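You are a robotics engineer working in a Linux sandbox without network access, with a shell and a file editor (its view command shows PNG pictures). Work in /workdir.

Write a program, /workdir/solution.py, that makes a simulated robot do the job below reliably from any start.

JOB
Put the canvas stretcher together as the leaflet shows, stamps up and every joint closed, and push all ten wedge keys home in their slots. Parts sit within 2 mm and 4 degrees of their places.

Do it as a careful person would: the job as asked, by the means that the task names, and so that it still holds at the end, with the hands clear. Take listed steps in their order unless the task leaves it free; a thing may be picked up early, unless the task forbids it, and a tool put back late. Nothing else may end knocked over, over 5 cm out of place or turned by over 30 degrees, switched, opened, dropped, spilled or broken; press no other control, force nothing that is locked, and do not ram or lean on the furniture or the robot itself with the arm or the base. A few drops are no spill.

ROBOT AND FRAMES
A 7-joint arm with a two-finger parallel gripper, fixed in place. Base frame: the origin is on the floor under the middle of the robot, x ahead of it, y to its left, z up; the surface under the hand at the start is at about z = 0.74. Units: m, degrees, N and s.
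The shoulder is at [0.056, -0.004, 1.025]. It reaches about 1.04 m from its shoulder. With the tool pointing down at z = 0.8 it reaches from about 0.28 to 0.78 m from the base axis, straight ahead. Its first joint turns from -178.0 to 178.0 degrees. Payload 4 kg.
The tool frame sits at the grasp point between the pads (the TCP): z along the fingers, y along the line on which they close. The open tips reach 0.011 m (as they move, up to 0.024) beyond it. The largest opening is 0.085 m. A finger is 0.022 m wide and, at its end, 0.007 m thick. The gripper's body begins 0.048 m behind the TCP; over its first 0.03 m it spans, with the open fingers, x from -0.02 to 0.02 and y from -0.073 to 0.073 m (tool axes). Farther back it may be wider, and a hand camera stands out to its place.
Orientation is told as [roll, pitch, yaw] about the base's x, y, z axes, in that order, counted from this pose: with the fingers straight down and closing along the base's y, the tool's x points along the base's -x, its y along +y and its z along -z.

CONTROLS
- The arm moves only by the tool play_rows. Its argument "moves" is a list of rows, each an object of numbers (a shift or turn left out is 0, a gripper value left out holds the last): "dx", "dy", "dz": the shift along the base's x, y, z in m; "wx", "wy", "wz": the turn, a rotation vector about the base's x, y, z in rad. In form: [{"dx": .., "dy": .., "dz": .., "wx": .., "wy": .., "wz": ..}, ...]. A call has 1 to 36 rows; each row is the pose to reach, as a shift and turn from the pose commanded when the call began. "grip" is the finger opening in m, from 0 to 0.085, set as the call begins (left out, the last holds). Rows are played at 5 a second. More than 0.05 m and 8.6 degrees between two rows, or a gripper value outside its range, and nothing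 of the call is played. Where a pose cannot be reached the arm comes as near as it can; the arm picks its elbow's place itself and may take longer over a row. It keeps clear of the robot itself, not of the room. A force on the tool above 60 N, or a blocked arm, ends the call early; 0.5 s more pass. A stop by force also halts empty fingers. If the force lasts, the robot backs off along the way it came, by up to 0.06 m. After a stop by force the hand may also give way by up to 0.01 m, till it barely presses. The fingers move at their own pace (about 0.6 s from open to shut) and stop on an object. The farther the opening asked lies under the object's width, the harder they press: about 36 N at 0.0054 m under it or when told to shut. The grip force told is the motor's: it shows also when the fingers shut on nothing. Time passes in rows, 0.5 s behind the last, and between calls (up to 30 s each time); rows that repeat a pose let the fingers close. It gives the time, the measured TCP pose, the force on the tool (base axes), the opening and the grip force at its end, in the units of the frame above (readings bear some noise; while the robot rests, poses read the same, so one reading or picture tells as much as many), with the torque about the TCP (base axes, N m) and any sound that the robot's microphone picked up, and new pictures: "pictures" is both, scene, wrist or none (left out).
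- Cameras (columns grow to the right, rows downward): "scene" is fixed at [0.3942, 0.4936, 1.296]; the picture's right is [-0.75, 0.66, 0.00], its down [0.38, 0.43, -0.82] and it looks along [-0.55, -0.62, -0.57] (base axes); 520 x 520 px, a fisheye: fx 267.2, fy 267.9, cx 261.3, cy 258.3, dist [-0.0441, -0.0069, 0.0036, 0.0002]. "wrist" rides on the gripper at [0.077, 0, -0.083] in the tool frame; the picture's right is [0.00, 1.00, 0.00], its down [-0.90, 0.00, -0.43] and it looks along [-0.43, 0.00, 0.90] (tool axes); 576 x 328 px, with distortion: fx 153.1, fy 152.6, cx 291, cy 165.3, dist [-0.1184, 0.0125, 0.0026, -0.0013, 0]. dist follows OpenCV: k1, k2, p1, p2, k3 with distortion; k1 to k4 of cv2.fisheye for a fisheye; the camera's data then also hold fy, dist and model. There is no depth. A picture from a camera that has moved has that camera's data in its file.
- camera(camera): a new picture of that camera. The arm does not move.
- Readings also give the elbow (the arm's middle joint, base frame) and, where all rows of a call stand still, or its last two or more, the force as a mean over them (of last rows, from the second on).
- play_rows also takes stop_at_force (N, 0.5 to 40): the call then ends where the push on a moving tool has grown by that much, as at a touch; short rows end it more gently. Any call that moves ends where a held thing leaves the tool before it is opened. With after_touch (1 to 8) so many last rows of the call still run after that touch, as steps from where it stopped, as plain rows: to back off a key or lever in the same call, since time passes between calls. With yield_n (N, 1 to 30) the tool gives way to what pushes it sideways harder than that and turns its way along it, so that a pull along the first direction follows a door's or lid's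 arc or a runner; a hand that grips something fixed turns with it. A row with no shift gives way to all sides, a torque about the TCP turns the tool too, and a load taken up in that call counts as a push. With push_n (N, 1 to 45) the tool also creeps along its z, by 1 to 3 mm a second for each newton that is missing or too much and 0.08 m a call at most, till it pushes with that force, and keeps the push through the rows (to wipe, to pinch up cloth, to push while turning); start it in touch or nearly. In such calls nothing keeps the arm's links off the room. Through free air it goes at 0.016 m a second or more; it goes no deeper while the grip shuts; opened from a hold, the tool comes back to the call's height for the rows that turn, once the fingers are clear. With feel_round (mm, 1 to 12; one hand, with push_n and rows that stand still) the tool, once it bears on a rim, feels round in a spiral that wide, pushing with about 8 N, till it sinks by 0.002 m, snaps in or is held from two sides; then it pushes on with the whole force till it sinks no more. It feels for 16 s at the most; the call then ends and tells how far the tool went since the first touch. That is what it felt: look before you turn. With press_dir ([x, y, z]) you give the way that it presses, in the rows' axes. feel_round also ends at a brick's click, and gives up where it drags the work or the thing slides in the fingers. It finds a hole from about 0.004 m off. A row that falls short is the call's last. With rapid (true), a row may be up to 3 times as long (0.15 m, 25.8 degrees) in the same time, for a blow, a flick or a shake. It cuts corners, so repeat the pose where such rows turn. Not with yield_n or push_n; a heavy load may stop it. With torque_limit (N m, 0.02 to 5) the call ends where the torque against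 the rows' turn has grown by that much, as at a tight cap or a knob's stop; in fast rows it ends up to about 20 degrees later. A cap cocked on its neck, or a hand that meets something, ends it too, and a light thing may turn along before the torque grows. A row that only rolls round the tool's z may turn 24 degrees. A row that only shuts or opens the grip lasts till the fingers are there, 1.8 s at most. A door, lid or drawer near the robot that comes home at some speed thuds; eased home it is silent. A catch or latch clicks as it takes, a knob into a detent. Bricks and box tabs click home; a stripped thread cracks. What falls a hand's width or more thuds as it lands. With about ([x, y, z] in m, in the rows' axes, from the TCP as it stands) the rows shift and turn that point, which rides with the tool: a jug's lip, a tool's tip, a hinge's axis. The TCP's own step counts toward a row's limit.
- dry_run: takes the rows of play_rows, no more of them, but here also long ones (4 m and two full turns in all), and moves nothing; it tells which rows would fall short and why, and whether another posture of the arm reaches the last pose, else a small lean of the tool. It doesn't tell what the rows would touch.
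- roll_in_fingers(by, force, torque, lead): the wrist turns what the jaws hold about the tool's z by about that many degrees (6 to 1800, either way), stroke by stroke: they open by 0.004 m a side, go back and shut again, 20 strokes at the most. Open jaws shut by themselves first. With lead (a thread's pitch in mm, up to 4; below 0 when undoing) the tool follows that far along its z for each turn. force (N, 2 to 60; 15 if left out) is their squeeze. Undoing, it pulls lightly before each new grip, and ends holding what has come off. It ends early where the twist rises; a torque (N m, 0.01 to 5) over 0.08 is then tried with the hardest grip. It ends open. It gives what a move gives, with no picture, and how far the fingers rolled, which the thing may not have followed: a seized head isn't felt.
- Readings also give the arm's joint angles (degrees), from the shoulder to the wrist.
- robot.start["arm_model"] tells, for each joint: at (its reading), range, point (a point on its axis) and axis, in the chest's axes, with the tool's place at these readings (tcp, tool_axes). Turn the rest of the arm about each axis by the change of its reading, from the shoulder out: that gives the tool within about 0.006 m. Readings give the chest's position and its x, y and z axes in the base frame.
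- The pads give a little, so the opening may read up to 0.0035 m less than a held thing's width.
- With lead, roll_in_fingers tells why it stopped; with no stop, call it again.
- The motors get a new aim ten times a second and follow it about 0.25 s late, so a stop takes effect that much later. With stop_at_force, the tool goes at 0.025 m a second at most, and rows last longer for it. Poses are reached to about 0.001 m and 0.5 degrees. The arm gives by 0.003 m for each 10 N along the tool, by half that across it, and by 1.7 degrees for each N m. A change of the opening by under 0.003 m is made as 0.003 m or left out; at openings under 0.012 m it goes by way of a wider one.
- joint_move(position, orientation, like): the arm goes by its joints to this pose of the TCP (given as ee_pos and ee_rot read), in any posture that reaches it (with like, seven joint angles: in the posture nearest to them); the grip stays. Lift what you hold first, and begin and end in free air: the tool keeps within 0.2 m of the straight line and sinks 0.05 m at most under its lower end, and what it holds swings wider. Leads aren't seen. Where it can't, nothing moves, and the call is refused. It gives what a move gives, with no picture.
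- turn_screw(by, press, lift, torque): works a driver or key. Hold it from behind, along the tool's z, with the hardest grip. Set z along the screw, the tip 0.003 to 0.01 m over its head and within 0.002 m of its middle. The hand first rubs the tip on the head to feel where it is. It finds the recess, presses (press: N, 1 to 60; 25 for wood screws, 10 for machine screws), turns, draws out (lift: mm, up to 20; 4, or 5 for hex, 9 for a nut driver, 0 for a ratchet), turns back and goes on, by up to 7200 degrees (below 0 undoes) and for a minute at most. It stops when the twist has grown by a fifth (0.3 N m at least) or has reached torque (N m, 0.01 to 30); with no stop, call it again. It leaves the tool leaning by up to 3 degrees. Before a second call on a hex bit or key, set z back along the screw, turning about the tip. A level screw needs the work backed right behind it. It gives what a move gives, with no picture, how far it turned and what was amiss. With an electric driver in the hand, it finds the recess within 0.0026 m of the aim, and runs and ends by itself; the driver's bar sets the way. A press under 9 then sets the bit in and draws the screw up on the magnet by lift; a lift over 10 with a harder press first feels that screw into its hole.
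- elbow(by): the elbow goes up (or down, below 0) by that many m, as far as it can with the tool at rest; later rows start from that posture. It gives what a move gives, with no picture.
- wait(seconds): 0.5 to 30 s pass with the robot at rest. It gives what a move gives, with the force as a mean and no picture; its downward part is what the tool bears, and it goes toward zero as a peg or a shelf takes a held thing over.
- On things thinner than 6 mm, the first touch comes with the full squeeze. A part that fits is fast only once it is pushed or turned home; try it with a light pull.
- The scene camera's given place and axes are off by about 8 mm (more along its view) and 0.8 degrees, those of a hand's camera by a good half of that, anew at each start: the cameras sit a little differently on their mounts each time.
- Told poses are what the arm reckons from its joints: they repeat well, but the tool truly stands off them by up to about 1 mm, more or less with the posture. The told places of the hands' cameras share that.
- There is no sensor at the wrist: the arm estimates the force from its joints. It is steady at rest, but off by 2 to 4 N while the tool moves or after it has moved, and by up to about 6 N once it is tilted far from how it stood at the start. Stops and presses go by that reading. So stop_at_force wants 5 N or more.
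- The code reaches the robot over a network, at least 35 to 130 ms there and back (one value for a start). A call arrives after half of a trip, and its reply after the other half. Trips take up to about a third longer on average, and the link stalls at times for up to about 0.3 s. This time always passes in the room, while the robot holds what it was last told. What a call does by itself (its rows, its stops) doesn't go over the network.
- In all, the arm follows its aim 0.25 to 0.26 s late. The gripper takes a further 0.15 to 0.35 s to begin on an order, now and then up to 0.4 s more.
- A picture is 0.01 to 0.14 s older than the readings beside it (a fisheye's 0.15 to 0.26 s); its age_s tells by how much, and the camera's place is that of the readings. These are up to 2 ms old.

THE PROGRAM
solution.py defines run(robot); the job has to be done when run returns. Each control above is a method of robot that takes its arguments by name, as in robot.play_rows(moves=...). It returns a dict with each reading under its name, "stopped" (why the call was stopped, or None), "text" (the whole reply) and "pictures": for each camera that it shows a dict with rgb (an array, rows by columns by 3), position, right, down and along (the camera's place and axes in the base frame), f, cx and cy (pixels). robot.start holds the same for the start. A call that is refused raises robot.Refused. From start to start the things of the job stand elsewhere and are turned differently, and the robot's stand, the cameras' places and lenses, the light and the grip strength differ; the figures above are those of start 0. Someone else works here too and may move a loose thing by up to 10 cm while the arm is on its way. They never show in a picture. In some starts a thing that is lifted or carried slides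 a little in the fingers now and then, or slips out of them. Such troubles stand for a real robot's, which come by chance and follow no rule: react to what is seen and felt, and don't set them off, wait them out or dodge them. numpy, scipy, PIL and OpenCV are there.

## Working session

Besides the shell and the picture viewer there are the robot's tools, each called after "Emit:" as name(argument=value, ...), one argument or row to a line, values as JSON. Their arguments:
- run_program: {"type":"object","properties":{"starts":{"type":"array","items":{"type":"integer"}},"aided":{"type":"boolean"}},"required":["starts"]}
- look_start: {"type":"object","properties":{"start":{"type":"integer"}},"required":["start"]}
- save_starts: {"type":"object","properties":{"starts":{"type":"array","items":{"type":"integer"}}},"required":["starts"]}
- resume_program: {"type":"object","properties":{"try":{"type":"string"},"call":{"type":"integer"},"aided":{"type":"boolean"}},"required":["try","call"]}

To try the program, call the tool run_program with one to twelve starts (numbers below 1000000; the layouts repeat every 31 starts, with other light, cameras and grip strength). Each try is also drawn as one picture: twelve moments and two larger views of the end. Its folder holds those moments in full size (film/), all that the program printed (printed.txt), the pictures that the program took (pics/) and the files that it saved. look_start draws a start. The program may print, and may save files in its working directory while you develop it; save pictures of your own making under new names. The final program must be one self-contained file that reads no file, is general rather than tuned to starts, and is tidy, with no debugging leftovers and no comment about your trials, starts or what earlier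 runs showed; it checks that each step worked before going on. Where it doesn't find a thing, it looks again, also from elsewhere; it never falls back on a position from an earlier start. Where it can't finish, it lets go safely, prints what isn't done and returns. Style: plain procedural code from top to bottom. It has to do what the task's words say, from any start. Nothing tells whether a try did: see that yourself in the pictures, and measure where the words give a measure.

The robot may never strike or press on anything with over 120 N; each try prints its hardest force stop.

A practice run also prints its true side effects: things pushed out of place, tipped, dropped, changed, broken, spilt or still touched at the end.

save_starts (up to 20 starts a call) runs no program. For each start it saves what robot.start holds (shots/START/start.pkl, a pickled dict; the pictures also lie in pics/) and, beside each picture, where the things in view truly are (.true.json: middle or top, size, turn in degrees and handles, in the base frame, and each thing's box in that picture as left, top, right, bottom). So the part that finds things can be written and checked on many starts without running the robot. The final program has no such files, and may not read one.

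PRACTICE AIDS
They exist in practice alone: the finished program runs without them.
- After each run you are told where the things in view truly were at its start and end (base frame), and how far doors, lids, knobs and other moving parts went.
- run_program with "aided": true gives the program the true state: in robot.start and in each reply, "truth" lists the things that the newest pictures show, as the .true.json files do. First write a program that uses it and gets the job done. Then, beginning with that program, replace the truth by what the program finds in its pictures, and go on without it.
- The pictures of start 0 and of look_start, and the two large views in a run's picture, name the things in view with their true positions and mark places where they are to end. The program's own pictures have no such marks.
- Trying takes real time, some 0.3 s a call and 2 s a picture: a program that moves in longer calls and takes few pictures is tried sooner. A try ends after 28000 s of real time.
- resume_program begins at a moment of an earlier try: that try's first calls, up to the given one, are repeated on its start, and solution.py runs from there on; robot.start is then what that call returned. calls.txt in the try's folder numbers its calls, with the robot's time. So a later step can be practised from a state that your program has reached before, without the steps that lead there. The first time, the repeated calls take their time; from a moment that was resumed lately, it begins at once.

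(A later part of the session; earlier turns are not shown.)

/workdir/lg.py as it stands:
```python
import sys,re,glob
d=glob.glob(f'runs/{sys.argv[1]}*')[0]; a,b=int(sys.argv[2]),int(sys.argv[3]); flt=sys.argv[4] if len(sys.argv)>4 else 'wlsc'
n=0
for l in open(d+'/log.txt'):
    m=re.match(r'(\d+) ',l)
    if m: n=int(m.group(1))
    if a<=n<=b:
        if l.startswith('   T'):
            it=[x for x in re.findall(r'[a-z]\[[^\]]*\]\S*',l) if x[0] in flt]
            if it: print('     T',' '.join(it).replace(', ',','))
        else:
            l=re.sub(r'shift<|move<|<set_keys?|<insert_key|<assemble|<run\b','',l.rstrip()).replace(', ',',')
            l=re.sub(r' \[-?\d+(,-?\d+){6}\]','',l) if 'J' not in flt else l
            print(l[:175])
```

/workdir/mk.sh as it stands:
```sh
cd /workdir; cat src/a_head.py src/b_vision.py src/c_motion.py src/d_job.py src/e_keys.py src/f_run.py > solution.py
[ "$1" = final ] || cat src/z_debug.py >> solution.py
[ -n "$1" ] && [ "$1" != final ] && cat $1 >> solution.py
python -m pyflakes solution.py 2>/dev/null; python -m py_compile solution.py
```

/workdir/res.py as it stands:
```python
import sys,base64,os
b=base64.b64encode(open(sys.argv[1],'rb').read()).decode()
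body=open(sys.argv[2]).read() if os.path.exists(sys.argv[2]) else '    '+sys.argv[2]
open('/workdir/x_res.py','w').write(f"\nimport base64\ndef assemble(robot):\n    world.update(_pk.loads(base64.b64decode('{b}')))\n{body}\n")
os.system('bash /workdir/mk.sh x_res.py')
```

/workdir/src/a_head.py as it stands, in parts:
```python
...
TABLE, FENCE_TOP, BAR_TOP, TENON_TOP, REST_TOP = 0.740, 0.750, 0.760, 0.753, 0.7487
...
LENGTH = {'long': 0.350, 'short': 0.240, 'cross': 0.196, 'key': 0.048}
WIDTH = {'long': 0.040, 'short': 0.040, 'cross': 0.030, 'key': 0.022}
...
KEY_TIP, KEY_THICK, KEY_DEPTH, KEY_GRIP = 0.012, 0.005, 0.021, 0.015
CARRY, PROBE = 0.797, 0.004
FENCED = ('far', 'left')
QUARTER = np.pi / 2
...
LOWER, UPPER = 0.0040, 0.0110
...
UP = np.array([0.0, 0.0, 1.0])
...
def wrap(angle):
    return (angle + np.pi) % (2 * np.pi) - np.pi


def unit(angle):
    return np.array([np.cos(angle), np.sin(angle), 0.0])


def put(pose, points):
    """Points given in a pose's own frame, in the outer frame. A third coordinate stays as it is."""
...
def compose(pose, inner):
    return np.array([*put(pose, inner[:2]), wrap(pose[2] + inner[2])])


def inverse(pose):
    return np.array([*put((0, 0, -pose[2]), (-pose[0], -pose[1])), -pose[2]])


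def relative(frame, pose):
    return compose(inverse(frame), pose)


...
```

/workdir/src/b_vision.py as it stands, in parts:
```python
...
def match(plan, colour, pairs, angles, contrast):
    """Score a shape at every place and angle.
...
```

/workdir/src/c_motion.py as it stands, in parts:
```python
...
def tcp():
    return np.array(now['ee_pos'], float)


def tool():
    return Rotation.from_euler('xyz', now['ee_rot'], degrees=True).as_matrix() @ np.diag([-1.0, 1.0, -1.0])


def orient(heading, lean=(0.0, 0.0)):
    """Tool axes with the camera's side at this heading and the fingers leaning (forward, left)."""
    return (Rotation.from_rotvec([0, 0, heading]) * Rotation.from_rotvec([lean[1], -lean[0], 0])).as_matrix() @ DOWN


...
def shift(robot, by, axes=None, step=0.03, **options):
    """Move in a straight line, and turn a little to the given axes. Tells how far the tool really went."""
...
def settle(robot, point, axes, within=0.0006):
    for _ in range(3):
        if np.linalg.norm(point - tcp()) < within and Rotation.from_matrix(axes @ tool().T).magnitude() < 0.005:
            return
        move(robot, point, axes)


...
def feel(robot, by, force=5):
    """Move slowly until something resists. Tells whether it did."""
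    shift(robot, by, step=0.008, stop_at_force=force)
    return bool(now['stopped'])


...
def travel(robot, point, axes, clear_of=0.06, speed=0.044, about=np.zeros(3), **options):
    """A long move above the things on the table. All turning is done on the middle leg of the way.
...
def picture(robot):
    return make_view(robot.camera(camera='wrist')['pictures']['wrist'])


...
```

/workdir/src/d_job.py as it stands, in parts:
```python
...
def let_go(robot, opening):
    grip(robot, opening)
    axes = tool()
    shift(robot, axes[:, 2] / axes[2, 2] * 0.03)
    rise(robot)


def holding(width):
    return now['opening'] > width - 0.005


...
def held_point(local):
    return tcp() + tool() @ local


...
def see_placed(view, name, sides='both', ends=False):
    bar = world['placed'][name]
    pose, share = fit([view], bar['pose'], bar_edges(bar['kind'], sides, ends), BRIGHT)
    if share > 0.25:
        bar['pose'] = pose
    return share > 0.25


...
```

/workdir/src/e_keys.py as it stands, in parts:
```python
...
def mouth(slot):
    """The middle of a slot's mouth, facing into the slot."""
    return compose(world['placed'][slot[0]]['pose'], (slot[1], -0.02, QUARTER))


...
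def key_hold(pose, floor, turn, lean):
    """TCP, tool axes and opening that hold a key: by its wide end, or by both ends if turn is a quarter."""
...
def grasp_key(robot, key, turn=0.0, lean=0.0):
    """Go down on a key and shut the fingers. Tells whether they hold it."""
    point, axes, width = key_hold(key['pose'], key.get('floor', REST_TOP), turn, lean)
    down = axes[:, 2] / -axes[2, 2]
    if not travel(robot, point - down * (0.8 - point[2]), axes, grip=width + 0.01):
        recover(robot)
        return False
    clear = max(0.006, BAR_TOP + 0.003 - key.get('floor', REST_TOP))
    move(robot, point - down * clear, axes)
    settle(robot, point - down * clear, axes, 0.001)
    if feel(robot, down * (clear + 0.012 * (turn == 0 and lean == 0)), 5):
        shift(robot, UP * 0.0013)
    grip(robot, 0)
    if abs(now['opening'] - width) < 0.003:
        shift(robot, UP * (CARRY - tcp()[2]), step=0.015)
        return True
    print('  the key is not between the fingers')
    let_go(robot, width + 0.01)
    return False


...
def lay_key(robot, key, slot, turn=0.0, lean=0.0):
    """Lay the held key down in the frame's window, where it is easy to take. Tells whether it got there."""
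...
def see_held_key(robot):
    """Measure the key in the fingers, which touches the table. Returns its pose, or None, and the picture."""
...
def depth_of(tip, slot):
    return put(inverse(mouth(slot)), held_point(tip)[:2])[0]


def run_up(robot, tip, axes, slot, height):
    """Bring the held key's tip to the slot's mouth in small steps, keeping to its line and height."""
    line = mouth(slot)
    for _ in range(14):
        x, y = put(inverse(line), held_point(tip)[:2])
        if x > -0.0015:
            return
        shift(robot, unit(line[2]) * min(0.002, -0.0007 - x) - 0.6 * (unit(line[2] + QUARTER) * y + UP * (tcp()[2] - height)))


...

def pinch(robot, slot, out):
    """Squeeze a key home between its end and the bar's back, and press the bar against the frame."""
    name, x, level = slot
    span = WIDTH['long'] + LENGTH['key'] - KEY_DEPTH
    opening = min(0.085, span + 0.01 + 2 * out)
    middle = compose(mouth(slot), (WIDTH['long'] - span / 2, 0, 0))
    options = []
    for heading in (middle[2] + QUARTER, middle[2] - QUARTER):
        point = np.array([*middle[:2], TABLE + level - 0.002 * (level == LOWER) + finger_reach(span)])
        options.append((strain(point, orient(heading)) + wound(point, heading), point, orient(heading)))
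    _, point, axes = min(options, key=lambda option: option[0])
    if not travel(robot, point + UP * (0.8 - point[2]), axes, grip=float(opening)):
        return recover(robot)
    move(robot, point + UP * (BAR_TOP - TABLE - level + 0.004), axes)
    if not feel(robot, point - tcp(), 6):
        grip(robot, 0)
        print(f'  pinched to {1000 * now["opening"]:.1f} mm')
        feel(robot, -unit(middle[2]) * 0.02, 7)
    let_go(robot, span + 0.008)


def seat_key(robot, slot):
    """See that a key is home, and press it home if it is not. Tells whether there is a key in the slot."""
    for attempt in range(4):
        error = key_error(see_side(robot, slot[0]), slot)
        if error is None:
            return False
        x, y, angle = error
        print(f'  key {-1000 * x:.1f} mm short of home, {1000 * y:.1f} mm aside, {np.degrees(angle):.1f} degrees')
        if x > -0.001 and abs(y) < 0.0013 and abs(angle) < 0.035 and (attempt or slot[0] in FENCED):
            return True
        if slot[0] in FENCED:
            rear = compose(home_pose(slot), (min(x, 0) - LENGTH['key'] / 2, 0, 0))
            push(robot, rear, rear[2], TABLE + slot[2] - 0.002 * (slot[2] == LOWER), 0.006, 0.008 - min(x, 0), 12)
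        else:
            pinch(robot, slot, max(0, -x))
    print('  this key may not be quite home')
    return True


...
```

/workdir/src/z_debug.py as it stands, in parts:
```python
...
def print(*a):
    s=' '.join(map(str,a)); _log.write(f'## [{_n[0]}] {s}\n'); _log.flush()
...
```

```bash
cd /workdir; python lg.py 017 60 590 w | grep -B3 "the key is .* mm in" | grep -v PIC | grep -v "^--" | awk '/find_slot/{print $1,$5,$6,$7} /  T /{t=$NF} /##/{print "      ",t,$0}' | cut -c1-150 | paste - - | head -45; python lg.py 017 290 298 w | cut -c1-200
```

```text
       w[0.526,-0.116,0.746]-90/1 ## [60]   at -0.4 mm the key is 1.3 mm in	       w[0.526,-0.116,0.748]-89/2 ## [70]   at 0.4 mm the key is 1.4 mm in
       w[0.526,-0.116,0.747]-89/3 ## [80]   at 0.0 mm the key is 1.0 mm in	       w[0.526,-0.115,0.748]-89/4 ## [90]   at 1.3 mm the key is 1.4 mm in
       w[0.527,-0.115,0.747]-89/4 ## [100]   at -1.1 mm the key is 1.6 mm in	       w[0.526,-0.116,0.746]-89/0 ## [132]   at -0.1 mm the key is 0.8 mm in
       w[0.526,-0.116,0.747]-89/2 ## [142]   at 0.6 mm the key is 1.2 mm in	       w[0.526,-0.116,0.747]-89/3 ## [152]   at -0.5 mm the key is 1.3 mm in
       w[0.526,-0.114,0.749]-89/4 ## [162]   at 0.7 mm the key is 0.9 mm in	       w[0.526,-0.114,0.747]-89/5 ## [172]   at -1.1 mm the key is 1.5 mm in
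       w[0.527,-0.115,0.746]-91/1 ## [209]   at 0.6 mm the key is 0.7 mm in	       w[0.526,-0.116,0.747]-91/3 ## [219]   at 0.4 mm the key is 1.1 mm in
       w[0.526,-0.116,0.747]-91/3 ## [229]   at -0.2 mm the key is 1.1 mm in	       w[0.526,-0.115,0.749]-90/4 ## [239]   at 1.8 mm the key is 1.2 mm in
       w[0.527,-0.115,0.746]-91/5 ## [249]   at -1.9 mm the key is 0.8 mm in	       w[0.529,-0.114,0.746]-90/0 ## [281]   at -0.5 mm the key is 3.4 mm in
       w[0.526,-0.183,0.747]-90/0 ## [342]   at 0.1 mm the key is 1.3 mm in	       w[0.526,-0.189,0.748]-90/1 ## [352]   at 1.2 mm the key is 1.3 mm in
       w[0.526,-0.194,0.746]-90/2 ## [362]   at 0.0 mm the key is 1.1 mm in	       w[0.526,-0.195,0.749]-90/3 ## [372]   at 1.0 mm the key is 1.2 mm in
       w[0.526,-0.199,0.747]-89/4 ## [382]   at -1.4 mm the key is 1.5 mm in	       w[0.526,-0.2,0.746]-90/0 ## [449]   at -1.0 mm the key is 1.1 mm in
       w[0.526,-0.2,0.747]-90/2 ## [459]   at 1.4 mm the key is 0.7 mm in	       w[0.526,-0.201,0.747]-90/4 ## [469]   at 0.0 mm the key is 0.8 mm in
       w[0.526,-0.201,0.749]-90/5 ## [479]   at 1.4 mm the key is 0.7 mm in	       w[0.526,-0.204,0.747]-89/6 ## [489]   at -1.7 mm the key is 0.9 mm in
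       w[0.526,-0.203,0.746]-89/1 ## [524]   at -0.3 mm the key is 1.0 mm in	       w[0.526,-0.21,0.747]-89/2 ## [534]   at 0.6 mm the key is 1.2 mm in
       w[0.526,-0.21,0.747]-89/3 ## [544]   at -0.1 mm the key is 1.0 mm in	       w[0.526,-0.211,0.749]-89/4 ## [553]   at 1.3 mm the key is 1.2 mm in
       w[0.527,-0.211,0.747]-89/4 ## [563]   at -1.0 mm the key is 1.2 mm in	
290 PIC picture<look_at<see_key<g
     T w[0.517,0.407,0.751]180/0 w[0.569,0.407,0.751]180/0 w[0.621,0.407,0.751]180/0
## [290]   key at [ 0.5161  0.407  -1.585 ] shape 0.94 edges 0.80
291 657.5 travel<grasp_key<g d=[76.8,14.4,-16.3] [0.5167,0.4222,0.7998] [0.1,0.1,89.4] F[0.0,0.9,-1.4] op0.0303
     T w[0.517,0.407,0.751]180/0 w[0.569,0.407,0.751]180/0 w[0.621,0.407,0.751]180/0
292 658.2 grasp_key d=[-0.4,-0.2,-13.4] [0.5158,0.422,0.7864] [0.0,0.0,89.0] F[0.1,0.1,-1.2] op0.0303
     T w[0.517,0.407,0.751]180/0 w[0.569,0.407,0.751]180/0 w[0.621,0.407,0.751]180/0
293 659.8 feel<grasp_key d=[0.0,0.0,-26.3] [0.5162,0.4219,0.7705] [0.0,0.1,89.0] F[-0.2,-0.2,-0.1] op0.0309 stopped in row 4: the force on the tool changed by as much a
     T w[0.517,0.407,0.751]180/0 w[0.569,0.407,0.751]180/0 w[0.621,0.407,0.751]180/0
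294 660.6 grasp_key<g d=[0.0,0.0,1.3] [0.516,0.4218,0.7716] [0.0,0.0,89.0] F[-0.1,0.2,-1.3] op0.0303
     T w[0.517,0.407,0.751]180/0 w[0.569,0.407,0.751]180/0 w[0.621,0.407,0.751]180/0
295 662.3 grip<grasp_key<g d=[0.0,0.0,0.0] [0.516,0.4218,0.7718] [0.0,0.0,89.0] F[0.0,0.2,-0.9] op0.0221
     T w[0.517,0.407,0.752]-180/0 w[0.569,0.407,0.751]180/0 w[0.621,0.407,0.751]180/0
296 663.3 grasp_key<g d=[0.0,0.0,25.2] [0.516,0.4216,0.7967] [0.0,0.0,89.0] F[-0.1,-0.5,-1.8] op0.0221
     T w[0.516,0.407,0.777]-180/0 w[0.569,0.407,0.751]180/0 w[0.621,0.407,0.751]180/0
297 665.9 travel<g d=[-21.6,-599.2,0.3] [0.508,0.2165,0.7974] [-0.2,0.0,120.6] F[0.2,0.4,-1.3] op0.0 stopped in row 10: the held thing left the tool; the command
     T w[0.516,0.26,0.742]-147/0 w[0.569,0.407,0.751]180/0 w[0.621,0.407,0.751]180/0
## [297]   stopped: stopped in row 10: the held thing left the tool; the commanded pose is now the measured one
## [297]   the key has slipped out
298 667.9 grip<let_go d=[0.0,0.0,0.0] [0.5082,0.2161,0.7973] [-0.2,0.1,120.5] F[0.4,0.2,-1.4] op0.0299
     T w[0.547,0.036,0.746]-90/2 w[0.516,0.26,0.742]-147/0 w[0.569,0.407,0.751]180/0 w[0.621,0.407,0.751]180/0
```

```bash
cd /workdir; python - <<'E'
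s=open('src/d_job.py').read()
s=s.replace("""    if share > 0.25:
        bar['pose'] = pose
""","""    if share > 0.25:
        bar['pose'] = pose if ends else compose(pose, (relative(pose, bar['pose'])[0], 0, 0))
""")
open('src/d_job.py','w').write(s)
s=open('src/c_motion.py').read()
s=s.replace("magnitude() < 0.005:","magnitude() < 0.009:")
open('src/c_motion.py','w').write(s)
s=open('src/e_keys.py').read()
a=s.index("def run_up"); b=s.index("def pinch")
s=s[:a]+'''def run_up(robot, tip, slot, height):
    """Bring the held key's tip to the slot's mouth in small steps, keeping to its line and height."""
    line = mouth(slot)
    for _ in range(14):
        x, y, z = put(inverse(line), held_point(tip))
        if x > -0.002:
            return
        shift(robot, unit(line[2]) * min(0.002, -0.001 - x) - 0.5 * (unit(line[2] + QUARTER) * y + UP * (z - height)))


def find_slot(robot, tip, slot):
    """Put the held key's tip a little way into the slot, trying at several heights."""
    start = mouth(slot)
    ahead = unit(start[2])
    for up in (0, -0.0008, 0.0003, -0.0018):
        height = TABLE + slot[2] + up
        shift(robot, np.array([*put(mouth(slot), (-0.014, 0)), height]) - held_point(tip), step=0.015)
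        run_up(robot, tip, slot, height)
        z = held_point(tip)[2]
        way = PROBE - depth_of(tip, slot)
        lag = way - shift(robot, ahead * way, step=0.001) @ ahead
        see_placed(picture(robot), slot[0])
        depth = depth_of(tip, slot)
        print(f'  at {1000 * (z - TABLE):.1f} mm the key is {1000 * depth:.1f} mm in')
        if depth > PROBE - 0.0017:
            return True
        shift(robot, -ahead * (lag + 0.003))
        if relative(start, mouth(slot))[0] > 0.008:
            break
    return False


def insert_key(robot, key, slot):
    """Carry the held key to its slot and slide it in. Tells 'in', 'laid down' or 'lost'.

    The key first touches the table, tip foremost, which levels it and tells its height."""
    name, x, level = slot
    line = mouth(slot)
    ahead, axes = unit(line[2]), orient(line[2], (-0.012, 0))
    spot = compose(line if level == LOWER else mouth((name, 0.0)), (-0.018 - LENGTH['key'] / 2, 0, 0))
    point = key_hold(spot, TABLE, 0.0, 0.0)[0]
    if not travel(robot, point + UP * (CARRY - point[2]), axes, speed=0.035) and holding(WIDTH['key']):
        travel(robot, point + UP * (CARRY - point[2]), axes, speed=0.035)
    if holding(WIDTH['key']):
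        feel(robot, point - UP * 0.008 - tcp(), 5)
    if not holding(WIDTH['key']):
        print('  the key has slipped out')
        let_go(robot, 0.03)
        return 'lost'
    pose, view = see_held_key(robot)
    see_placed(view, name)
    if pose is not None and abs(tcp()[2] - point[2]) < 0.0035:
        tip = tool().T @ (np.array([*put(pose, (LENGTH['key'] / 2, 0)), TABLE]) - tcp())
        turn = wrap(mouth(slot)[2] - pose[2])
        shift(robot, UP * level, Rotation.from_rotvec(UP * turn).as_matrix() @ tool() if abs(turn) > 0.009 else None)
        if find_slot(robot, tip, slot):
            way = KEY_DEPTH - depth_of(tip, slot) + (0.005 if name in FENCED else -0.001)
            lag = way - shift(robot, ahead * way, step=0.002) @ ahead
            if lag > 0.001:
                shift(robot, -ahead * (lag + 0.001))
            let_go(robot, 0.03)
            return 'in'
        shift(robot, -ahead * 0.006)
    return 'laid down' if lay_key(robot, key, slot) else 'lost'


'''+s[b:]
s=s.replace("shift(robot, UP * 0.0013)","shift(robot, UP * 0.0015)").replace("    settle(robot, point - down * clear, axes, 0.001)\n    if feel(robot, down * (clear + 0.012 * (turn == 0 and lean == 0)), 5):","    if feel(robot, point + down * 0.012 * (turn == 0 and lean == 0) - tcp(), 5):")
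s=s.replace("if x > -0.001 and","if x > -0.0015 and")
open('src/e_keys.py','w').write(s)
E
python res.py runs/016_start1/w_end.pkl 'set_keys(robot)'
```

```text
(no output)
```

Emit:
resume_program(
  try="016_start1",
  call=249,
  aided=true,
)

```text
start 1: the program ran to its end; ended at 1250 s after 604 calls; force stops 0; side effects: none; picture: runs/018_start1/film.png
truly, at the start (base frame, m): short stretcher bar middle [0.407, 0.026, 0.75], turned 18.0 degrees; short stretcher bar middle [0.449, -0.415, 0.75], turned 6.0 degrees; crossbar middle [0.38, 0.249, 0.75], turned -98.0 degrees; long stretcher bar middle [0.469, -0.324, 0.75], turned 172.0 degrees; wedge key middle [0.413, 0.407, 0.751], turned 180.0 degrees; wedge key middle [0.396, -0.511, 0.751], turned -20.0 degrees; wedge key middle [0.465, 0.407, 0.751], turned 180.0 degrees; wedge key middle [0.445, -0.528, 0.751], turned -20.0 degrees; wedge key middle [0.517, 0.407, 0.751], turned 180.0 degrees; wedge key middle [0.494, -0.546, 0.751], turned -20.0 degrees; wedge key middle [0.569, 0.407, 0.751], turned 180.0 degrees; wedge key middle [0.543, -0.564, 0.751], turned -20.0 degrees; wedge key middle [0.621, 0.407, 0.751], turned 180.0 degrees; wedge key middle [0.591, -0.581, 0.751], turned -20.0 degrees; long stretcher bar middle [0.57, -0.07, 0.75], turned -90.0 degrees; leaflet middle [0.81, 0.028, 0.873], turned -89.0 degrees
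truly, at the end (base frame, m): short stretcher bar middle [0.469, 0.085, 0.75], turned 0.0 degrees; short stretcher bar middle [0.47, -0.224, 0.75], turned 180.0 degrees; crossbar middle [0.469, -0.07, 0.75], turned 180.0 degrees; long stretcher bar middle [0.369, -0.07, 0.75], turned 90.0 degrees; wedge key middle [0.545, 0.037, 0.746], turned -89.0 degrees; wedge key middle [0.394, -0.176, 0.746], turned 92.0 degrees; wedge key middle [0.545, -0.112, 0.746], turned -89.0 degrees; wedge key middle [0.394, 0.038, 0.746], turned 92.0 degrees; wedge key middle [0.547, -0.177, 0.746], turned -88.0 degrees; wedge key middle [0.521, 0.061, 0.753], turned 0.0 degrees; wedge key middle [0.394, -0.026, 0.746], turned 91.0 degrees; wedge key middle [0.522, -0.197, 0.753], turned -179.0 degrees; wedge key middle [0.426, 0.041, 0.746], turned -4.0 degrees; wedge key middle [0.419, -0.201, 0.753], turned 180.0 degrees; long stretcher bar middle [0.57, -0.07, 0.75], turned -90.0 degrees; leaflet middle [0.81, 0.028, 0.873], turned -89.0 degrees
## [604]   key 0.3 mm short of home, 1.2 mm aside, 0.2 degrees
```

```bash
cd /workdir; grep "##" runs/018_start1/log.txt | cut -c4-110 | grep -v "key at" | head -120
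```

```text
[0] key 1
[13]   in the hand: -0.2 and 0.9 mm, 2.1 degrees off, edges 0.85
[24]   at 4.2 mm the key is 4.9 mm in
[31]   key 1.3 mm short of home, -0.0 mm aside, 1.6 degrees
[31] key 2
[42]   in the hand: -0.6 and -0.4 mm, 1.8 degrees off, edges 0.87
[52]   at 3.6 mm the key is 4.1 mm in
[59]   key 1.1 mm short of home, 0.2 mm aside, 0.3 degrees
[59] key 3
[70]   in the hand: 0.2 and -0.4 mm, 1.5 degrees off, edges 0.84
[81]   at 4.6 mm the key is 3.5 mm in
[88]   key 1.0 mm short of home, -0.3 mm aside, -2.2 degrees
[96]   key 0.3 mm short of home, -0.7 mm aside, -2.1 degrees
[104]   key 0.9 mm short of home, -0.2 mm aside, -1.5 degrees
[104] key 4
[118]   in the hand: 0.1 and -0.3 mm, 0.6 degrees off, edges 0.90
[129]   at 4.2 mm the key is 4.2 mm in
[135]   key 3.7 mm short of home, 1.2 mm aside, 0.5 degrees
[140]   pinched to 67.3 mm
[146]   key 0.9 mm short of home, 0.6 mm aside, 0.5 degrees
[146] key 5
[158]   in the hand: 0.1 and -0.1 mm, 2.0 degrees off, edges 0.90
[169]   at 3.5 mm the key is 4.1 mm in
[175]   key 3.0 mm short of home, 0.1 mm aside, -0.1 degrees
[179]   pinched to 67.3 mm
[185]   key 0.8 mm short of home, -1.1 mm aside, -2.6 degrees
[189]   pinched to 67.3 mm
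[195]   key 0.6 mm short of home, -0.5 mm aside, -1.1 degrees
[195] key 6
[204]   stopped: stopped in row 8: the held thing left the tool; the commanded pose is now the measured one
[204]   the key has slipped out
[231]   stopped: stopped in row 7: the held thing left the tool; the commanded pose is now the measured one
[231]   the key has slipped out
[261]   in the hand: -0.5 and -0.8 mm, -0.9 degrees off, edges 0.93
[271]   at 4.2 mm the key is 1.7 mm in
[282]   at 3.8 mm the key is 5.0 mm in
[288]   key 4.5 mm short of home, 0.3 mm aside, -3.0 degrees
[292]   pinched to 67.3 mm
[298]   key 1.0 mm short of home, -0.8 mm aside, -2.0 degrees
[298] key 7
[312]   in the hand: -1.3 and 0.2 mm, 1.9 degrees off, edges 0.90
[322]   at 11.1 mm the key is 3.8 mm in
[329]   key 1.4 mm short of home, -0.2 mm aside, 0.8 degrees
[329] key 8
[340]   in the hand: -0.9 and -0.5 mm, 1.6 degrees off, edges 0.91
[351]   at 10.0 mm the key is 3.9 mm in
[358]   key 1.7 mm short of home, -0.8 mm aside, -5.4 degrees
[366]   key 1.7 mm short of home, -1.2 mm aside, -6.1 degrees
[374]   key 0.9 mm short of home, -0.1 mm aside, -1.3 degrees
[374] key 9
[379] fetching a key, hand turned by -90 and leaning by 9 degrees
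[402]   in the hand: 1.0 and -0.1 mm, 1.0 degrees off, edges 0.94
[413]   at 11.2 mm the key is 3.2 mm in
[419]   key 5.3 mm short of home, 2.4 mm aside, 7.3 degrees
[423]   pinched to 0.0 mm
[429]   key 25.7 mm short of home, 4.2 mm aside, 6.8 degrees
[433]   pinched to 40.5 mm
[463]   the key is not between the fingers
[473]   the key is not between the fingers
[478] fetching a key, hand turned by 180 and leaning by 0 degrees
[483]   the key is not between the fingers
[498]   in the hand: 1.9 and -1.1 mm, -1.0 degrees off, edges 0.93
[508]   at 11.5 mm the key is 3.1 mm in
[514]   key 7.6 mm short of home, 5.3 mm aside, 1.5 degrees
[518]   pinched to 40.8 mm
[524]   key 8.3 mm short of home, 2.0 mm aside, 10.0 degrees
[528]   pinched to 40.1 mm
[534]   key 6.6 mm short of home, 1.9 mm aside, 7.1 degrees
[538]   pinched to 40.1 mm
[544]   key 5.0 mm short of home, 1.7 mm aside, 7.6 degrees
[548]   pinched to 40.1 mm
[552]   this key may not be quite home
[552] key 10
[554] fetching a key, hand turned by -90 and leaning by 18 degrees
[577]   in the hand: 1.0 and -0.1 mm, 1.1 degrees off, edges 0.96
[588]   at 10.8 mm the key is 3.2 mm in
[594]   key 2.0 mm short of home, 1.7 mm aside, 2.3 degrees
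[598]   pinched to 67.3 mm
[604]   key 0.3 mm short of home, 1.2 mm aside, 0.2 degrees
```

```bash
cd /workdir; cat > tk.py <<'E'
import sys,re,glob
d=glob.glob(f'runs/{sys.argv[1]}*')[0]; a,b=int(sys.argv[2]),int(sys.argv[3])
n=0;last={}
for l in open(d+'/log.txt'):
    m=re.match(r'(\d+) ',l)
    if m: n=int(m.group(1))
    if l.startswith('   T'):
        it=[x.replace(', ',',') for x in re.findall(r'[a-z]\[[^\]]*\]\S*',l)]
        new=[x for x in it if x not in last]
        last={**{k:v for k,v in last.items() if n-v<12},**{x:n for x in it}}
        if a<=n<=b and new: print('      T',' '.join(new).replace('0.','.'))
    elif a<=n<=b:
        l=re.sub(r'shift<|move<|<set_keys?|<insert_key|<assemble|<run\b|<g\b|<seat_key','',l.rstrip()).replace(', ',',')
        l=re.sub(r' \[-?\d+(,-?\d+){6}\]','',l) if len(sys.argv)<5 else l
        l=re.sub(r'^(\d+) \d+\.\d ',r'\1 ',l)
        if 'PIC' not in l and 'run_up' not in l: print(l[:140])
E
python tk.py 018 346 440
```

```text
      T w[.522,.034,.753]-1/0
      T w[.521,.036,.754]-1/0
      T w[.522,.038,.754]-1/0
      T w[.522,.04,.753]-1/0
350 find_slot d=[-0.0,5.1,0.0] [0.5213,0.0312,0.7739] [0.3,-0.5,-90.9] F[0.0,0.4,-1.1] op0.0221
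      T w[.521,.045,.753]-1/0
## [351]   at 10.0 mm the key is 3.9 mm in
352 insert_key d=[-0.1,22.1,0.0] [0.521,0.0487,0.7739] [0.2,-1.0,-91.1] F[-1.0,-7.5,-0.8] op0.0221
      T w[.393,.032,.746]90/2 w[.521,.062,.754]-1/1 w[.418,.062,.753]0/2
353 insert_key d=[0.0,-5.6,-0.0] [0.5212,0.0482,0.7737] [0.2,-0.6,-91.3] F[-1.0,-0.1,-0.9] op0.0221
      T w[.522,.061,.753]-1/1
354 grip<let_go d=[0.0,0.0,0.0] [0.5213,0.0478,0.7738] [0.2,-0.6,-91.4] F[-0.9,0.0,-1.0] op0.0303
      T w[.522,.061,.753]-1/2 w[.418,.061,.753]0/2
355 let_go d=[-0.1,0.3,30.0] [0.5215,0.0477,0.8042] [0.3,-0.6,-91.4] F[0.1,0.7,-1.5] op0.0303
356 rise<let_go d=[0.0,0.0,10.8] [0.5209,0.0483,0.8148] [0.2,-0.6,-91.4] F[0.0,-0.2,-0.8] op0.0303
357 travel<look_at<see_side d=[-50.6,-65.1,32.2] [0.4701,-0.017,0.847] [0.2,-0.2,-89.6] F[-0.8,1.5,-0.7] op0.0303
      T s[.47,-.228,.75]-178/0
## [358]   key 1.7 mm short of home,-0.8 mm aside,-5.4 degrees
359 travel<push d=[52.3,36.6,-42.0] [0.5231,0.0199,0.8048] [-0.2,0.1,-89.7] F[0.1,-0.1,-0.7] op0.0
360 push d=[-0.7,-0.3,-17.1] [0.5217,0.0192,0.7876] [-0.3,0.1,-89.8] F[-0.7,0.4,-0.1] op0.0
361 feel<push d=[0.7,0.4,-13.9] [0.5232,0.0197,0.7738] [-0.2,0.1,-89.7] F[0.0,0.8,0.5] op0.0
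362 feel<push d=[-0.0,15.7,0.0] [0.5228,0.0279,0.7735] [0.2,-0.6,-90.6] F[1.1,-10.1,0.9] op0.0
      T w[.522,.062,.753]0/2
363 push d=[0.0,-4.0,-0.0] [0.5229,0.0277,0.7735] [0.1,-0.3,-90.4] F[0.5,-5.1,0.0] op0.0
364 rise<push d=[0.0,0.0,41.5] [0.5224,0.0313,0.8159] [0.2,0.1,-90.2] F[0.4,-0.1,-0.5] op0.0
      T c[.47,-.072,.75]-178/0 w[.394,.032,.746]90/2 w[.547,-.176,.746]-90/2
365 travel<look_at<see_side d=[-51.9,-48.2,31.1] [0.4716,-0.0164,0.8465] [-0.2,-0.2,-89.8] F[0.0,-0.5,-0.5] op0.0
## [366]   key 1.7 mm short of home,-1.2 mm aside,-6.1 degrees
367 travel<push d=[50.5,36.5,-41.5] [0.5216,0.019,0.806] [0.2,0.0,-89.8] F[-0.3,0.5,-0.1] op0.0
368 push d=[0.5,1.1,-18.3] [0.5217,0.0211,0.7873] [-0.2,-0.1,-89.8] F[-0.8,-0.8,0.0] op0.0
369 feel<push d=[0.4,-1.0,-13.6] [0.5227,0.0202,0.7738] [-0.2,-0.1,-89.8] F[-0.8,-0.7,1.2] op0.0
370 feel<push d=[-0.0,15.7,0.0] [0.5226,0.0281,0.7738] [-0.2,-0.7,-90.2] F[-0.3,-9.7,1.2] op0.0
371 push d=[0.0,-4.0,-0.0] [0.5226,0.028,0.7739] [-0.2,-0.5,-90.0] F[-0.9,-6.2,0.8] op0.0
372 rise<push d=[0.0,0.0,41.1] [0.5222,0.0312,0.8145] [-0.1,-0.1,-89.9] F[-0.3,0.5,-0.8] op0.0
373 travel<look_at<see_side d=[-52.0,-47.5,32.5] [0.471,-0.0158,0.8475] [0.1,0.3,-89.8] F[0.9,0.2,-0.3] op0.0
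## [374]   key 0.9 mm short of home,-0.1 mm aside,-1.3 degrees
## [374] key 9
375 travel<look_at<see_side d=[-0.2,-98.0,-0.5] [0.4705,-0.1135,0.8467] [-0.3,0.1,104.4] F[-0.6,0.6,0.2] op0.0
376 travel<look_at<see_side d=[-0.0,-8.5,-0.0] [0.4704,-0.1228,0.8471] [-0.3,-0.3,90.1] F[-0.5,0.0,0.4] op0.0
378 travel<look_at<see_key d=[1.4,-412.9,-30.1] [0.4712,-0.5356,0.8162] [0.0,0.1,159.8] F[-1.0,-0.4,-0.8] op0.0
      T w[.542,-.564,.751]-20/0 w[.591,-.581,.751]-20/0
## [379]   key at [ 0.5423 -0.5638  1.2214] shape 0.95 edges 0.98
## [379] fetching a key,hand turned by -90 and leaning by 9 degrees
380 travel<grasp_key<fetch_key d=[63.7,-25.5,-16.2] [0.5358,-0.5614,0.8006] [0.2,9.2,160.2] F[0.1,-0.2,-1.3] op0.0581
381 grasp_key<fetch_key d=[2.2,-0.9,-21.3] [0.5382,-0.5616,0.7791] [0.2,9.2,160.2] F[-1.2,0.5,-1.2] op0.0581
382 feel<grasp_key<fetch_key d=[2.0,-1.4,-14.1] [0.5401,-0.5634,0.7649] [0.2,9.3,160.2] F[-0.6,0.2,-1.3] op0.0581
383 grip<grasp_key<fetch_key d=[0.0,0.0,0.0] [0.5399,-0.5634,0.7648] [0.2,9.3,160.2] F[-0.7,0.4,-1.5] op0.0479
      T w[.542,-.565,.752]-20/1
384 grasp_key<fetch_key d=[0.0,0.0,32.2] [0.5396,-0.5631,0.7972] [-0.2,9.1,160.1] F[1.0,0.6,-1.7] op0.0479
      T w[.542,-.564,.784]-20/0
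385 travel<lay_key<fetch_key d=[-68.1,432.9,-0.2] [0.4713,-0.1303,0.7979] [0.1,9.2,150.1] F[-1.0,0.4,-0.4] op0.0479
386 lay_key<fetch_key d=[0.2,0.1,-27.6] [0.4721,-0.1302,0.7695] [0.1,9.2,150.1] F[-2.3,1.1,-0.1] op0.0479
      T w[.474,-.132,.756]-30/1
387 feel<lay_key<fetch_key d=[-0.0,-0.0,-16.0] [0.4717,-0.1305,0.7618] [0.1,9.2,150.1] F[-0.7,0.7,0.6] op0.0479 stopped in row 2: the force 
      T w[.474,-.132,.748]-30/1
388 lay_key<fetch_key d=[0.0,0.0,0.8] [0.4718,-0.1302,0.7625] [0.1,9.2,150.1] F[-0.4,0.5,-0.2] op0.0479
      T w[.474,-.132,.749]-30/1
389 grip<let_go<lay_key<fetch_key d=[0.0,0.0,0.0] [0.4718,-0.1303,0.7625] [0.2,9.2,150.1] F[-0.4,0.6,-0.1] op0.0581
      T w[.475,-.132,.742]-30/0
390 let_go<lay_key<fetch_key d=[-4.2,2.5,30.0] [0.4679,-0.1281,0.7927] [0.1,9.3,150.1] F[-0.4,0.6,-1.7] op0.0581
391 rise<let_go<lay_key d=[0.0,0.0,22.3] [0.4679,-0.1279,0.8145] [0.2,9.2,150.1] F[-1.0,0.9,-0.5] op0.0581
392 travel<look_at<see_key d=[-34.6,-69.1,2.5] [0.4325,-0.1967,0.8164] [0.0,0.1,-119.7] F[0.4,-0.5,-0.5] op0.0581
## [393]   key at [ 0.4748 -0.132   1.0448] shape 0.91 edges 1.00
394 travel<grasp_key d=[34.8,51.7,-16.4] [0.4675,-0.1445,0.7998] [-0.1,-0.1,-120.3] F[1.0,0.4,0.3] op0.032
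395 grasp_key d=[-0.2,-0.5,-13.4] [0.4679,-0.1456,0.7871] [0.0,0.1,-120.4] F[0.9,1.6,0.1] op0.032
396 feel<grasp_key d=[-0.6,0.6,-35.8] [0.4673,-0.1444,0.7622] [-0.1,0.1,-120.3] F[-0.4,0.5,-0.2] op0.032 stopped in row 5: the force on the 
397 grasp_key d=[0.0,0.0,1.5] [0.4672,-0.145,0.7635] [0.0,0.1,-120.4] F[-0.4,0.7,-1.0] op0.032
398 grip<grasp_key d=[0.0,0.0,0.0] [0.4673,-0.1449,0.7636] [0.0,0.1,-120.4] F[-0.2,0.5,-0.7] op0.0221
      T w[.475,-.132,.743]-30/0
399 grasp_key d=[0.0,0.0,33.4] [0.4669,-0.1446,0.797] [-0.1,0.1,-120.4] F[-0.4,0.6,-2.0] op0.0221
      T w[.474,-.132,.776]-30/0
400 travel d=[5.6,-6.0,0.0] [0.4729,-0.1516,0.7967] [0.0,-0.7,91.9] F[-1.7,-0.1,-0.8] op0.0221
      T w[.474,-.167,.776]-177/1
401 feel d=[-0.4,1.0,-41.3] [0.4718,-0.1509,0.7632] [0.0,-0.7,92.0] F[0.2,0.7,0.3] op0.0221 stopped in row 6: the force on the tool changed 
      T w[.473,-.166,.743]-177/0
## [402]   in the hand: 1.0 and -0.1 mm,1.0 degrees off,edges 0.94
403 insert_key d=[0.0,0.0,11.0] [0.4719,-0.1505,0.7741] [0.0,-0.7,90.5] F[1.4,-0.7,0.1] op0.0221
      T w[.472,-.166,.753]-179/0
404 find_slot d=[53.3,-1.2,0.1] [0.5258,-0.1515,0.7738] [0.1,-0.7,90.5] F[-0.7,-0.4,-0.9] op0.0221
      T w[.526,-.167,.753]-179/0
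      T w[.526,-.169,.754]-179/0
      T w[.526,-.171,.754]-179/0
      T w[.526,-.173,.754]-179/0
      T w[.526,-.175,.754]-179/0
      T w[.528,-.175,.754]-174/0
      T w[.528,-.177,.754]-174/0
      T w[.528,-.178,.754]-174/0
412 find_slot d=[0.1,-4.9,0.0] [0.5255,-0.1697,0.7743] [0.0,-0.7,90.5] F[0.1,0.1,0.2] op0.0221
      T s[.47,-.228,.75]-179/0 w[.528,-.183,.754]-174/0
## [413]   at 11.2 mm the key is 3.2 mm in
414 insert_key d=[0.5,-16.8,0.0] [0.5255,-0.1862,0.7743] [0.0,-0.7,90.5] F[-0.2,-0.3,-0.2] op0.0221
      T s[.469,-.239,.75]176/0 l[.369,-.075,.75]90/0 w[.393,-.182,.746]90/2 w[.393,-.032,.746]90/2 w[.528,-.199,.754]-174/0
415 grip<let_go d=[0.0,0.0,0.0] [0.5249,-0.1861,0.7742] [0.1,-0.8,90.5] F[-2.2,0.5,0.6] op0.0303
      T w[.527,-.199,.751]-174/4
416 let_go d=[0.1,-0.4,30.0] [0.5259,-0.1869,0.8049] [0.0,-0.7,90.5] F[-0.3,1.2,-0.3] op0.0303
417 rise<let_go d=[0.0,0.0,10.1] [0.5257,-0.1863,0.8144] [0.0,-0.7,90.5] F[-0.1,0.5,-0.5] op0.0303
418 travel<look_at<see_side d=[-53.3,60.6,32.6] [0.4723,-0.1253,0.847] [-0.3,0.0,91.5] F[-0.1,0.5,-0.3] op0.0309
## [419]   key 5.3 mm short of home,2.4 mm aside,7.3 degrees
420 travel<pinch d=[52.4,-87.7,-47.0] [0.5251,-0.2138,0.7992] [0.4,-0.2,-178.6] F[-0.3,-1.6,0.0] op0.0853
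421 pinch d=[-0.4,0.8,-19.7] [0.525,-0.2132,0.7806] [-0.1,0.3,-178.7] F[-1.2,-0.6,0.5] op0.0853
422 feel<pinch d=[-0.3,0.2,-14.1] [0.5248,-0.2141,0.7687] [0.2,0.3,-178.8] F[-3.1,-0.5,5.1] op0.0857
423 grip<pinch d=[0.0,0.0,0.0] [0.5291,-0.2144,0.782] [0.5,0.5,-178.4] F[-2.9,0.7,26.2] op0.0
      T s[.47,-.231,.75]178/0 c[.47,-.071,.75]-179/0 l[.369,-.073,.75]90/0 w[.393,-.18,.746]90/2 w[.393,-.03,.746]89/2 w[.524,-.177,.75]-171/2
## [423]   pinched to 0.0 mm
424 feel<pinch d=[-0.5,20.0,-0.0] [0.5288,-0.2137,0.7824] [1.2,0.6,-178.7] F[-2.8,-0.2,1.0] op0.0 stopped in row 2: the force on the tool ch
      T s[.47,-.23,.75]179/0 l[.369,-.072,.75]90/0 w[.393,-.18,.746]89/2
425 grip<let_go<pinch d=[0.0,0.0,0.0] [0.5292,-0.214,0.7821] [1.2,0.7,-178.7] F[-2.1,-0.7,-0.3] op0.0748
426 let_go<pinch d=[-0.4,0.6,30.0] [0.5286,-0.2135,0.8125] [1.2,0.7,-178.7] F[-1.1,-0.4,-0.4] op0.0748
427 rise<let_go<pinch d=[0.0,0.0,2.5] [0.5286,-0.2136,0.8145] [1.2,0.7,-178.7] F[-0.7,-0.4,-0.6] op0.0748
428 travel<look_at<see_side d=[-58.0,87.8,32.5] [0.4705,-0.1255,0.8476] [-0.3,-0.1,91.2] F[-0.1,-0.2,0.0] op0.0748
      T w[.394,.034,.746]89/2
## [429]   key 25.7 mm short of home,4.2 mm aside,6.8 degrees
430 travel<pinch d=[48.3,-91.6,-47.6] [0.5197,-0.2176,0.7993] [0.2,-0.2,179.1] F[0.5,0.2,-1.0] op0.0853
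431 pinch d=[-0.9,0.5,-19.8] [0.5179,-0.217,0.7794] [0.1,0.4,179.0] F[-0.3,-0.5,0.0] op0.0853
432 feel<pinch d=[0.9,-0.1,-12.9] [0.5183,-0.2171,0.7663] [0.1,0.4,178.9] F[-0.7,-0.4,-0.9] op0.0853
433 grip<pinch d=[0.0,0.0,0.0] [0.5189,-0.2237,0.7694] [0.5,0.5,179.0] F[0.2,-7.6,2.7] op0.0405
      T s[.47,-.224,.75]180/0 c[.47,-.069,.75]180/0 l[.369,-.07,.75]90/0 w[.394,-.176,.746]93/2 w[.546,-.113,.746]-89/2 w[.546,-.176,.746]-91/2 w[.394,-.026,.746]92/2 w[.525,-.181,.752]-175/20
## [433]   pinched to 40.5 mm
434 feel<pinch d=[0.4,20.0,-0.0] [0.5189,-0.2237,0.7694] [0.5,0.6,179.1] F[0.3,0.3,1.2] op0.0405 stopped in row 2: the force on the tool cha
      T w[.525,-.181,.752]-176/19
435 grip<let_go<pinch d=[0.0,0.0,0.0] [0.5187,-0.2233,0.7668] [0.0,0.5,179.1] F[0.6,0.7,-0.3] op0.0755
      T w[.546,-.177,.746]-91/2 w[.525,-.17,.75]-177/2
436 let_go<pinch d=[-0.3,0.0,30.0] [0.5187,-0.2234,0.7969] [0.0,0.5,179.1] F[-0.5,-0.1,-1.0] op0.0755
437 rise<let_go<pinch d=[0.0,0.0,18.1] [0.5187,-0.2234,0.8151] [0.0,0.5,179.1] F[-0.4,-0.7,-1.4] op0.0755
438 travel<look_at<see_side d=[-50.2,95.8,31.9] [0.468,-0.1276,0.8474] [-0.2,-0.3,88.8] F[-0.1,0.1,-0.5] op0.0755
      T w[.545,.037,.746]-89/2 w[.394,.038,.746]92/2 w[.522,.061,.753]0/2 w[.424,.041,.746]-5/30
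440 rise<survey d=[0.0,0.0,52.6] [0.4683,-0.1274,0.9] [-0.2,-0.3,89.0] F[-0.4,-0.1,-0.2] op0.0755
```

```bash
cd /workdir; cat > tr.py <<'E'
import sys,re,glob,numpy as np
d=glob.glob(f'runs/{sys.argv[1]}*')[0]
for arg in sys.argv[2:]:
    k,x,y,r=arg.split(','); x,y,r=float(x),float(y),float(r)
    last=None;out=[]
    for l in open(d+'/log.txt'):
        m=re.match(r'(\d+) (\d+\.\d)? ?(\S*)',l)
        if m and m.group(2): n=m.group(1);t=m.group(2);fn=m.group(3).replace('shift<','').replace('move<','').split('<')[0]
        if l.startswith('   T'):
            for kk,p,rest in re.findall(r'([a-z])\[([^\]]*)\](\S*)',l):
                p=eval(p)
                if kk==k and np.hypot(p[0]-x,p[1]-y)<r and (p,rest)!=last:
                    last=(p,rest); out.append(f'{n}:{fn}:{p[0]*1000:.0f},{p[1]*1000:.0f},{p[2]*1000-740:.0f},{rest}')
    print(arg,' '.join(out)); print()
E
python tr.py 018 w,0.546,0.037,0.006 w,0.546,-0.113,0.006 w,0.42,0.055,0.02 l,0.57,-0.07,0.02 s,0.47,0.085,0.02 l,0.37,-0.07,0.02
```

```text
w,0.546,0.037,0.006 25:insert_key:547,37,6,-89/0 26:insert_key:546,37,7,-89/0 27:grip:546,37,6,-89/2 438:travel:545,37,6,-89/2 483:grip:543,36,6,-89/3 484:grip:545,36,6,-88/2 523:travel:545,37,6,-88/2 528:grip:545,37,6,-89/2

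w,0.546,-0.113,0.006 53:insert_key:547,-113,6,-90/1 54:insert_key:546,-113,6,-90/0 55:grip:546,-113,6,-90/2 433:grip:546,-113,6,-89/2 483:grip:543,-114,6,-90/3 484:grip:546,-114,6,-89/2 518:grip:546,-113,6,-89/2 528:grip:545,-113,6,-89/2 538:grip:545,-112,6,-89/2 539:feel:545,-112,6,-90/2 540:grip:545,-112,6,-89/2 550:grip:545,-113,6,-89/2 599:feel:545,-112,6,-89/2

w,0.42,0.055,0.02 319:run_up:418,37,13,0/0 320:run_up:418,39,14,0/0 321:find_slot:419,44,14,0/0 323:insert_key:419,62,14,0/0 324:insert_key:419,61,14,0/1 325:grip:419,61,13,0/2 352:insert_key:418,62,13,0/2 354:grip:418,61,13,0/2 362:feel:418,62,13,0/2 438:travel:424,41,6,-5/30 483:grip:425,41,6,-5/29 523:travel:425,41,6,-5/28 543:travel:426,41,6,-5/27 603:travel:426,41,6,-4/26

l,0.57,-0.07,0.02 1:travel:570,-70,10,-90/0 483:grip:568,-71,10,-90/1 484:grip:570,-71,10,-90/0 518:grip:570,-70,10,-90/0

s,0.47,0.085,0.02 1:travel:471,85,10,0/0 26:insert_key:470,85,10,0/0 134:travel:471,85,10,0/0 179:grip:470,85,10,0/0 180:feel:471,85,10,0/0 324:insert_key:470,85,10,0/0 483:grip:469,85,10,0/0

l,0.37,-0.07,0.02 1:travel:371,-70,10,90/0 128:find_slot:370,-70,10,90/0 130:insert_key:369,-71,10,90/0 140:grip:370,-71,10,90/0 141:feel:370,-70,10,90/0 142:grip:371,-71,10,90/0 168:find_slot:370,-71,10,90/0 170:insert_key:369,-71,10,90/0 171:grip:369,-73,10,90/0 179:grip:370,-73,10,90/0 181:grip:370,-74,10,90/0 270:find_slot:369,-74,10,90/0 283:insert_key:368,-76,10,91/0 292:grip:369,-76,10,90/0 293:feel:370,-75,10,90/0 414:insert_key:369,-75,10,90/0 423:grip:369,-73,10,90/0 424:feel:369,-72,10,90/0 433:grip:369,-70,10,90/0 483:grip:368,-70,10,90/0 528:grip:369,-70,10,90/0 529:feel:368,-70,10,90/0 530:grip:369,-70,10,90/0 539:feel:368,-70,10,90/0 540:grip:369,-70,10,90/0 549:feel:368,-70,10,90/0 550:grip:369,-70,10,90/0
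```

```bash
cd /workdir; ls runs/018_start1/pics | grep png | tr '\n' ' '; grep -n PIC runs/018_start1/log.txt | awk -F'[: ]' '{printf "%s ",$2}'; echo; cat sheet.py
```

```text
286_wrist.png 288_wrist.png 298_wrist.png 309_wrist.png 316_wrist.png 319_wrist.png 328_wrist.png 339_wrist.png 346_wrist.png 348_wrist.png 358_wrist.png 369_wrist.png 377_wrist.png 385_wrist.png 393_wrist.png 397_wrist.png 399_wrist.png 408_wrist.png 420_wrist.png 426_wrist.png 438_wrist.png 441_wrist.png 451_wrist.png 462_wrist.png 468_wrist.png 479_wrist.png 489_wrist.png 491_wrist.png 504_wrist.png 506_wrist.png 508_wrist.png 510_wrist.png 512_wrist.png 514_wrist.png 517_wrist.png 519_wrist.png 521_wrist.png 532_wrist.png 534_wrist.png 537_wrist.png 539_wrist.png 541_wrist.png 543_wrist.png 545_wrist.png 547_wrist.png 549_wrist.png 559_wrist.png 569_wrist.png 580_wrist.png 586_wrist.png 597_wrist.png 599_wrist.png 601_wrist.png 611_wrist.png 621_wrist.png 629_wrist.png 631_wrist.png 640_wrist.png 651_wrist.png 658_wrist.png 667_wrist.png 675_wrist.png 678_wrist.png 680_wrist.png 694_wrist.png 704_wrist.png 715_wrist.png 721_wrist.png 731_wrist.png 742_wrist.png 745_wrist.png 747_wrist.png 749_wrist.png 751_wrist.png 753_wrist.png 755_wrist.png 757_wrist.png 759_wrist.png 761_wrist.png 771_wrist.png 782_wrist.png 793_wrist.png 802_wrist.png 812_wrist.png 818_wrist.png 829_wrist.png 839_wrist.png 849_wrist.png 859_wrist.png 874_wrist.png 883_wrist.png 894_wrist.png 900_wrist.png 910_wrist.png 2 4 13 24 31 33 42 52 59 61 70 81 88 96 104 107 109 118 129 135 146 149 158 169 175 185 195 197 209 211 213 215 217 219 221 223 225 236 238 240 242 244 246 248 250 252 261 271 282 288 298 300 302 312 322 329 331 340 351 358 366 374 377 379 393 402 413 419 429 439 442 444 446 448 450 452 454 456 458 468 478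 489 498 508 514 524 534 544 554 568 577 588 594 604 
import cv2,numpy as np,glob,sys
d=sys.argv[1]; a=int(sys.argv[2]); b=int(sys.argv[3]); cols=int(sys.argv[4]) if len(sys.argv)>4 else 3; sc=float(sys.argv[5]) if len(sys.argv)>5 else 1
fs=sorted(glob.glob(glob.glob(f'runs/{d}*')[0]+'/pics/*wrist.png'))[a:b]
ims=[]
for f in fs:
    im=cv2.resize(cv2.imread(f),None,fx=sc,fy=sc,interpolation=cv2.INTER_CUBIC); cv2.putText(im,f.split('/')[-1][:-10],(5,20),0,0.6,(0,255,255),2); ims.append(im)
while len(ims)%cols: ims.append(ims[0]*0)
cv2.imwrite('v/w.png',np.vstack([np.hstack(ims[i:i+cols]) for i in range(0,len(ims),cols)]))
```

```bash
cd /workdir; python sheet.py 018 61 70 3 0.85
```

```text
(no output)
```

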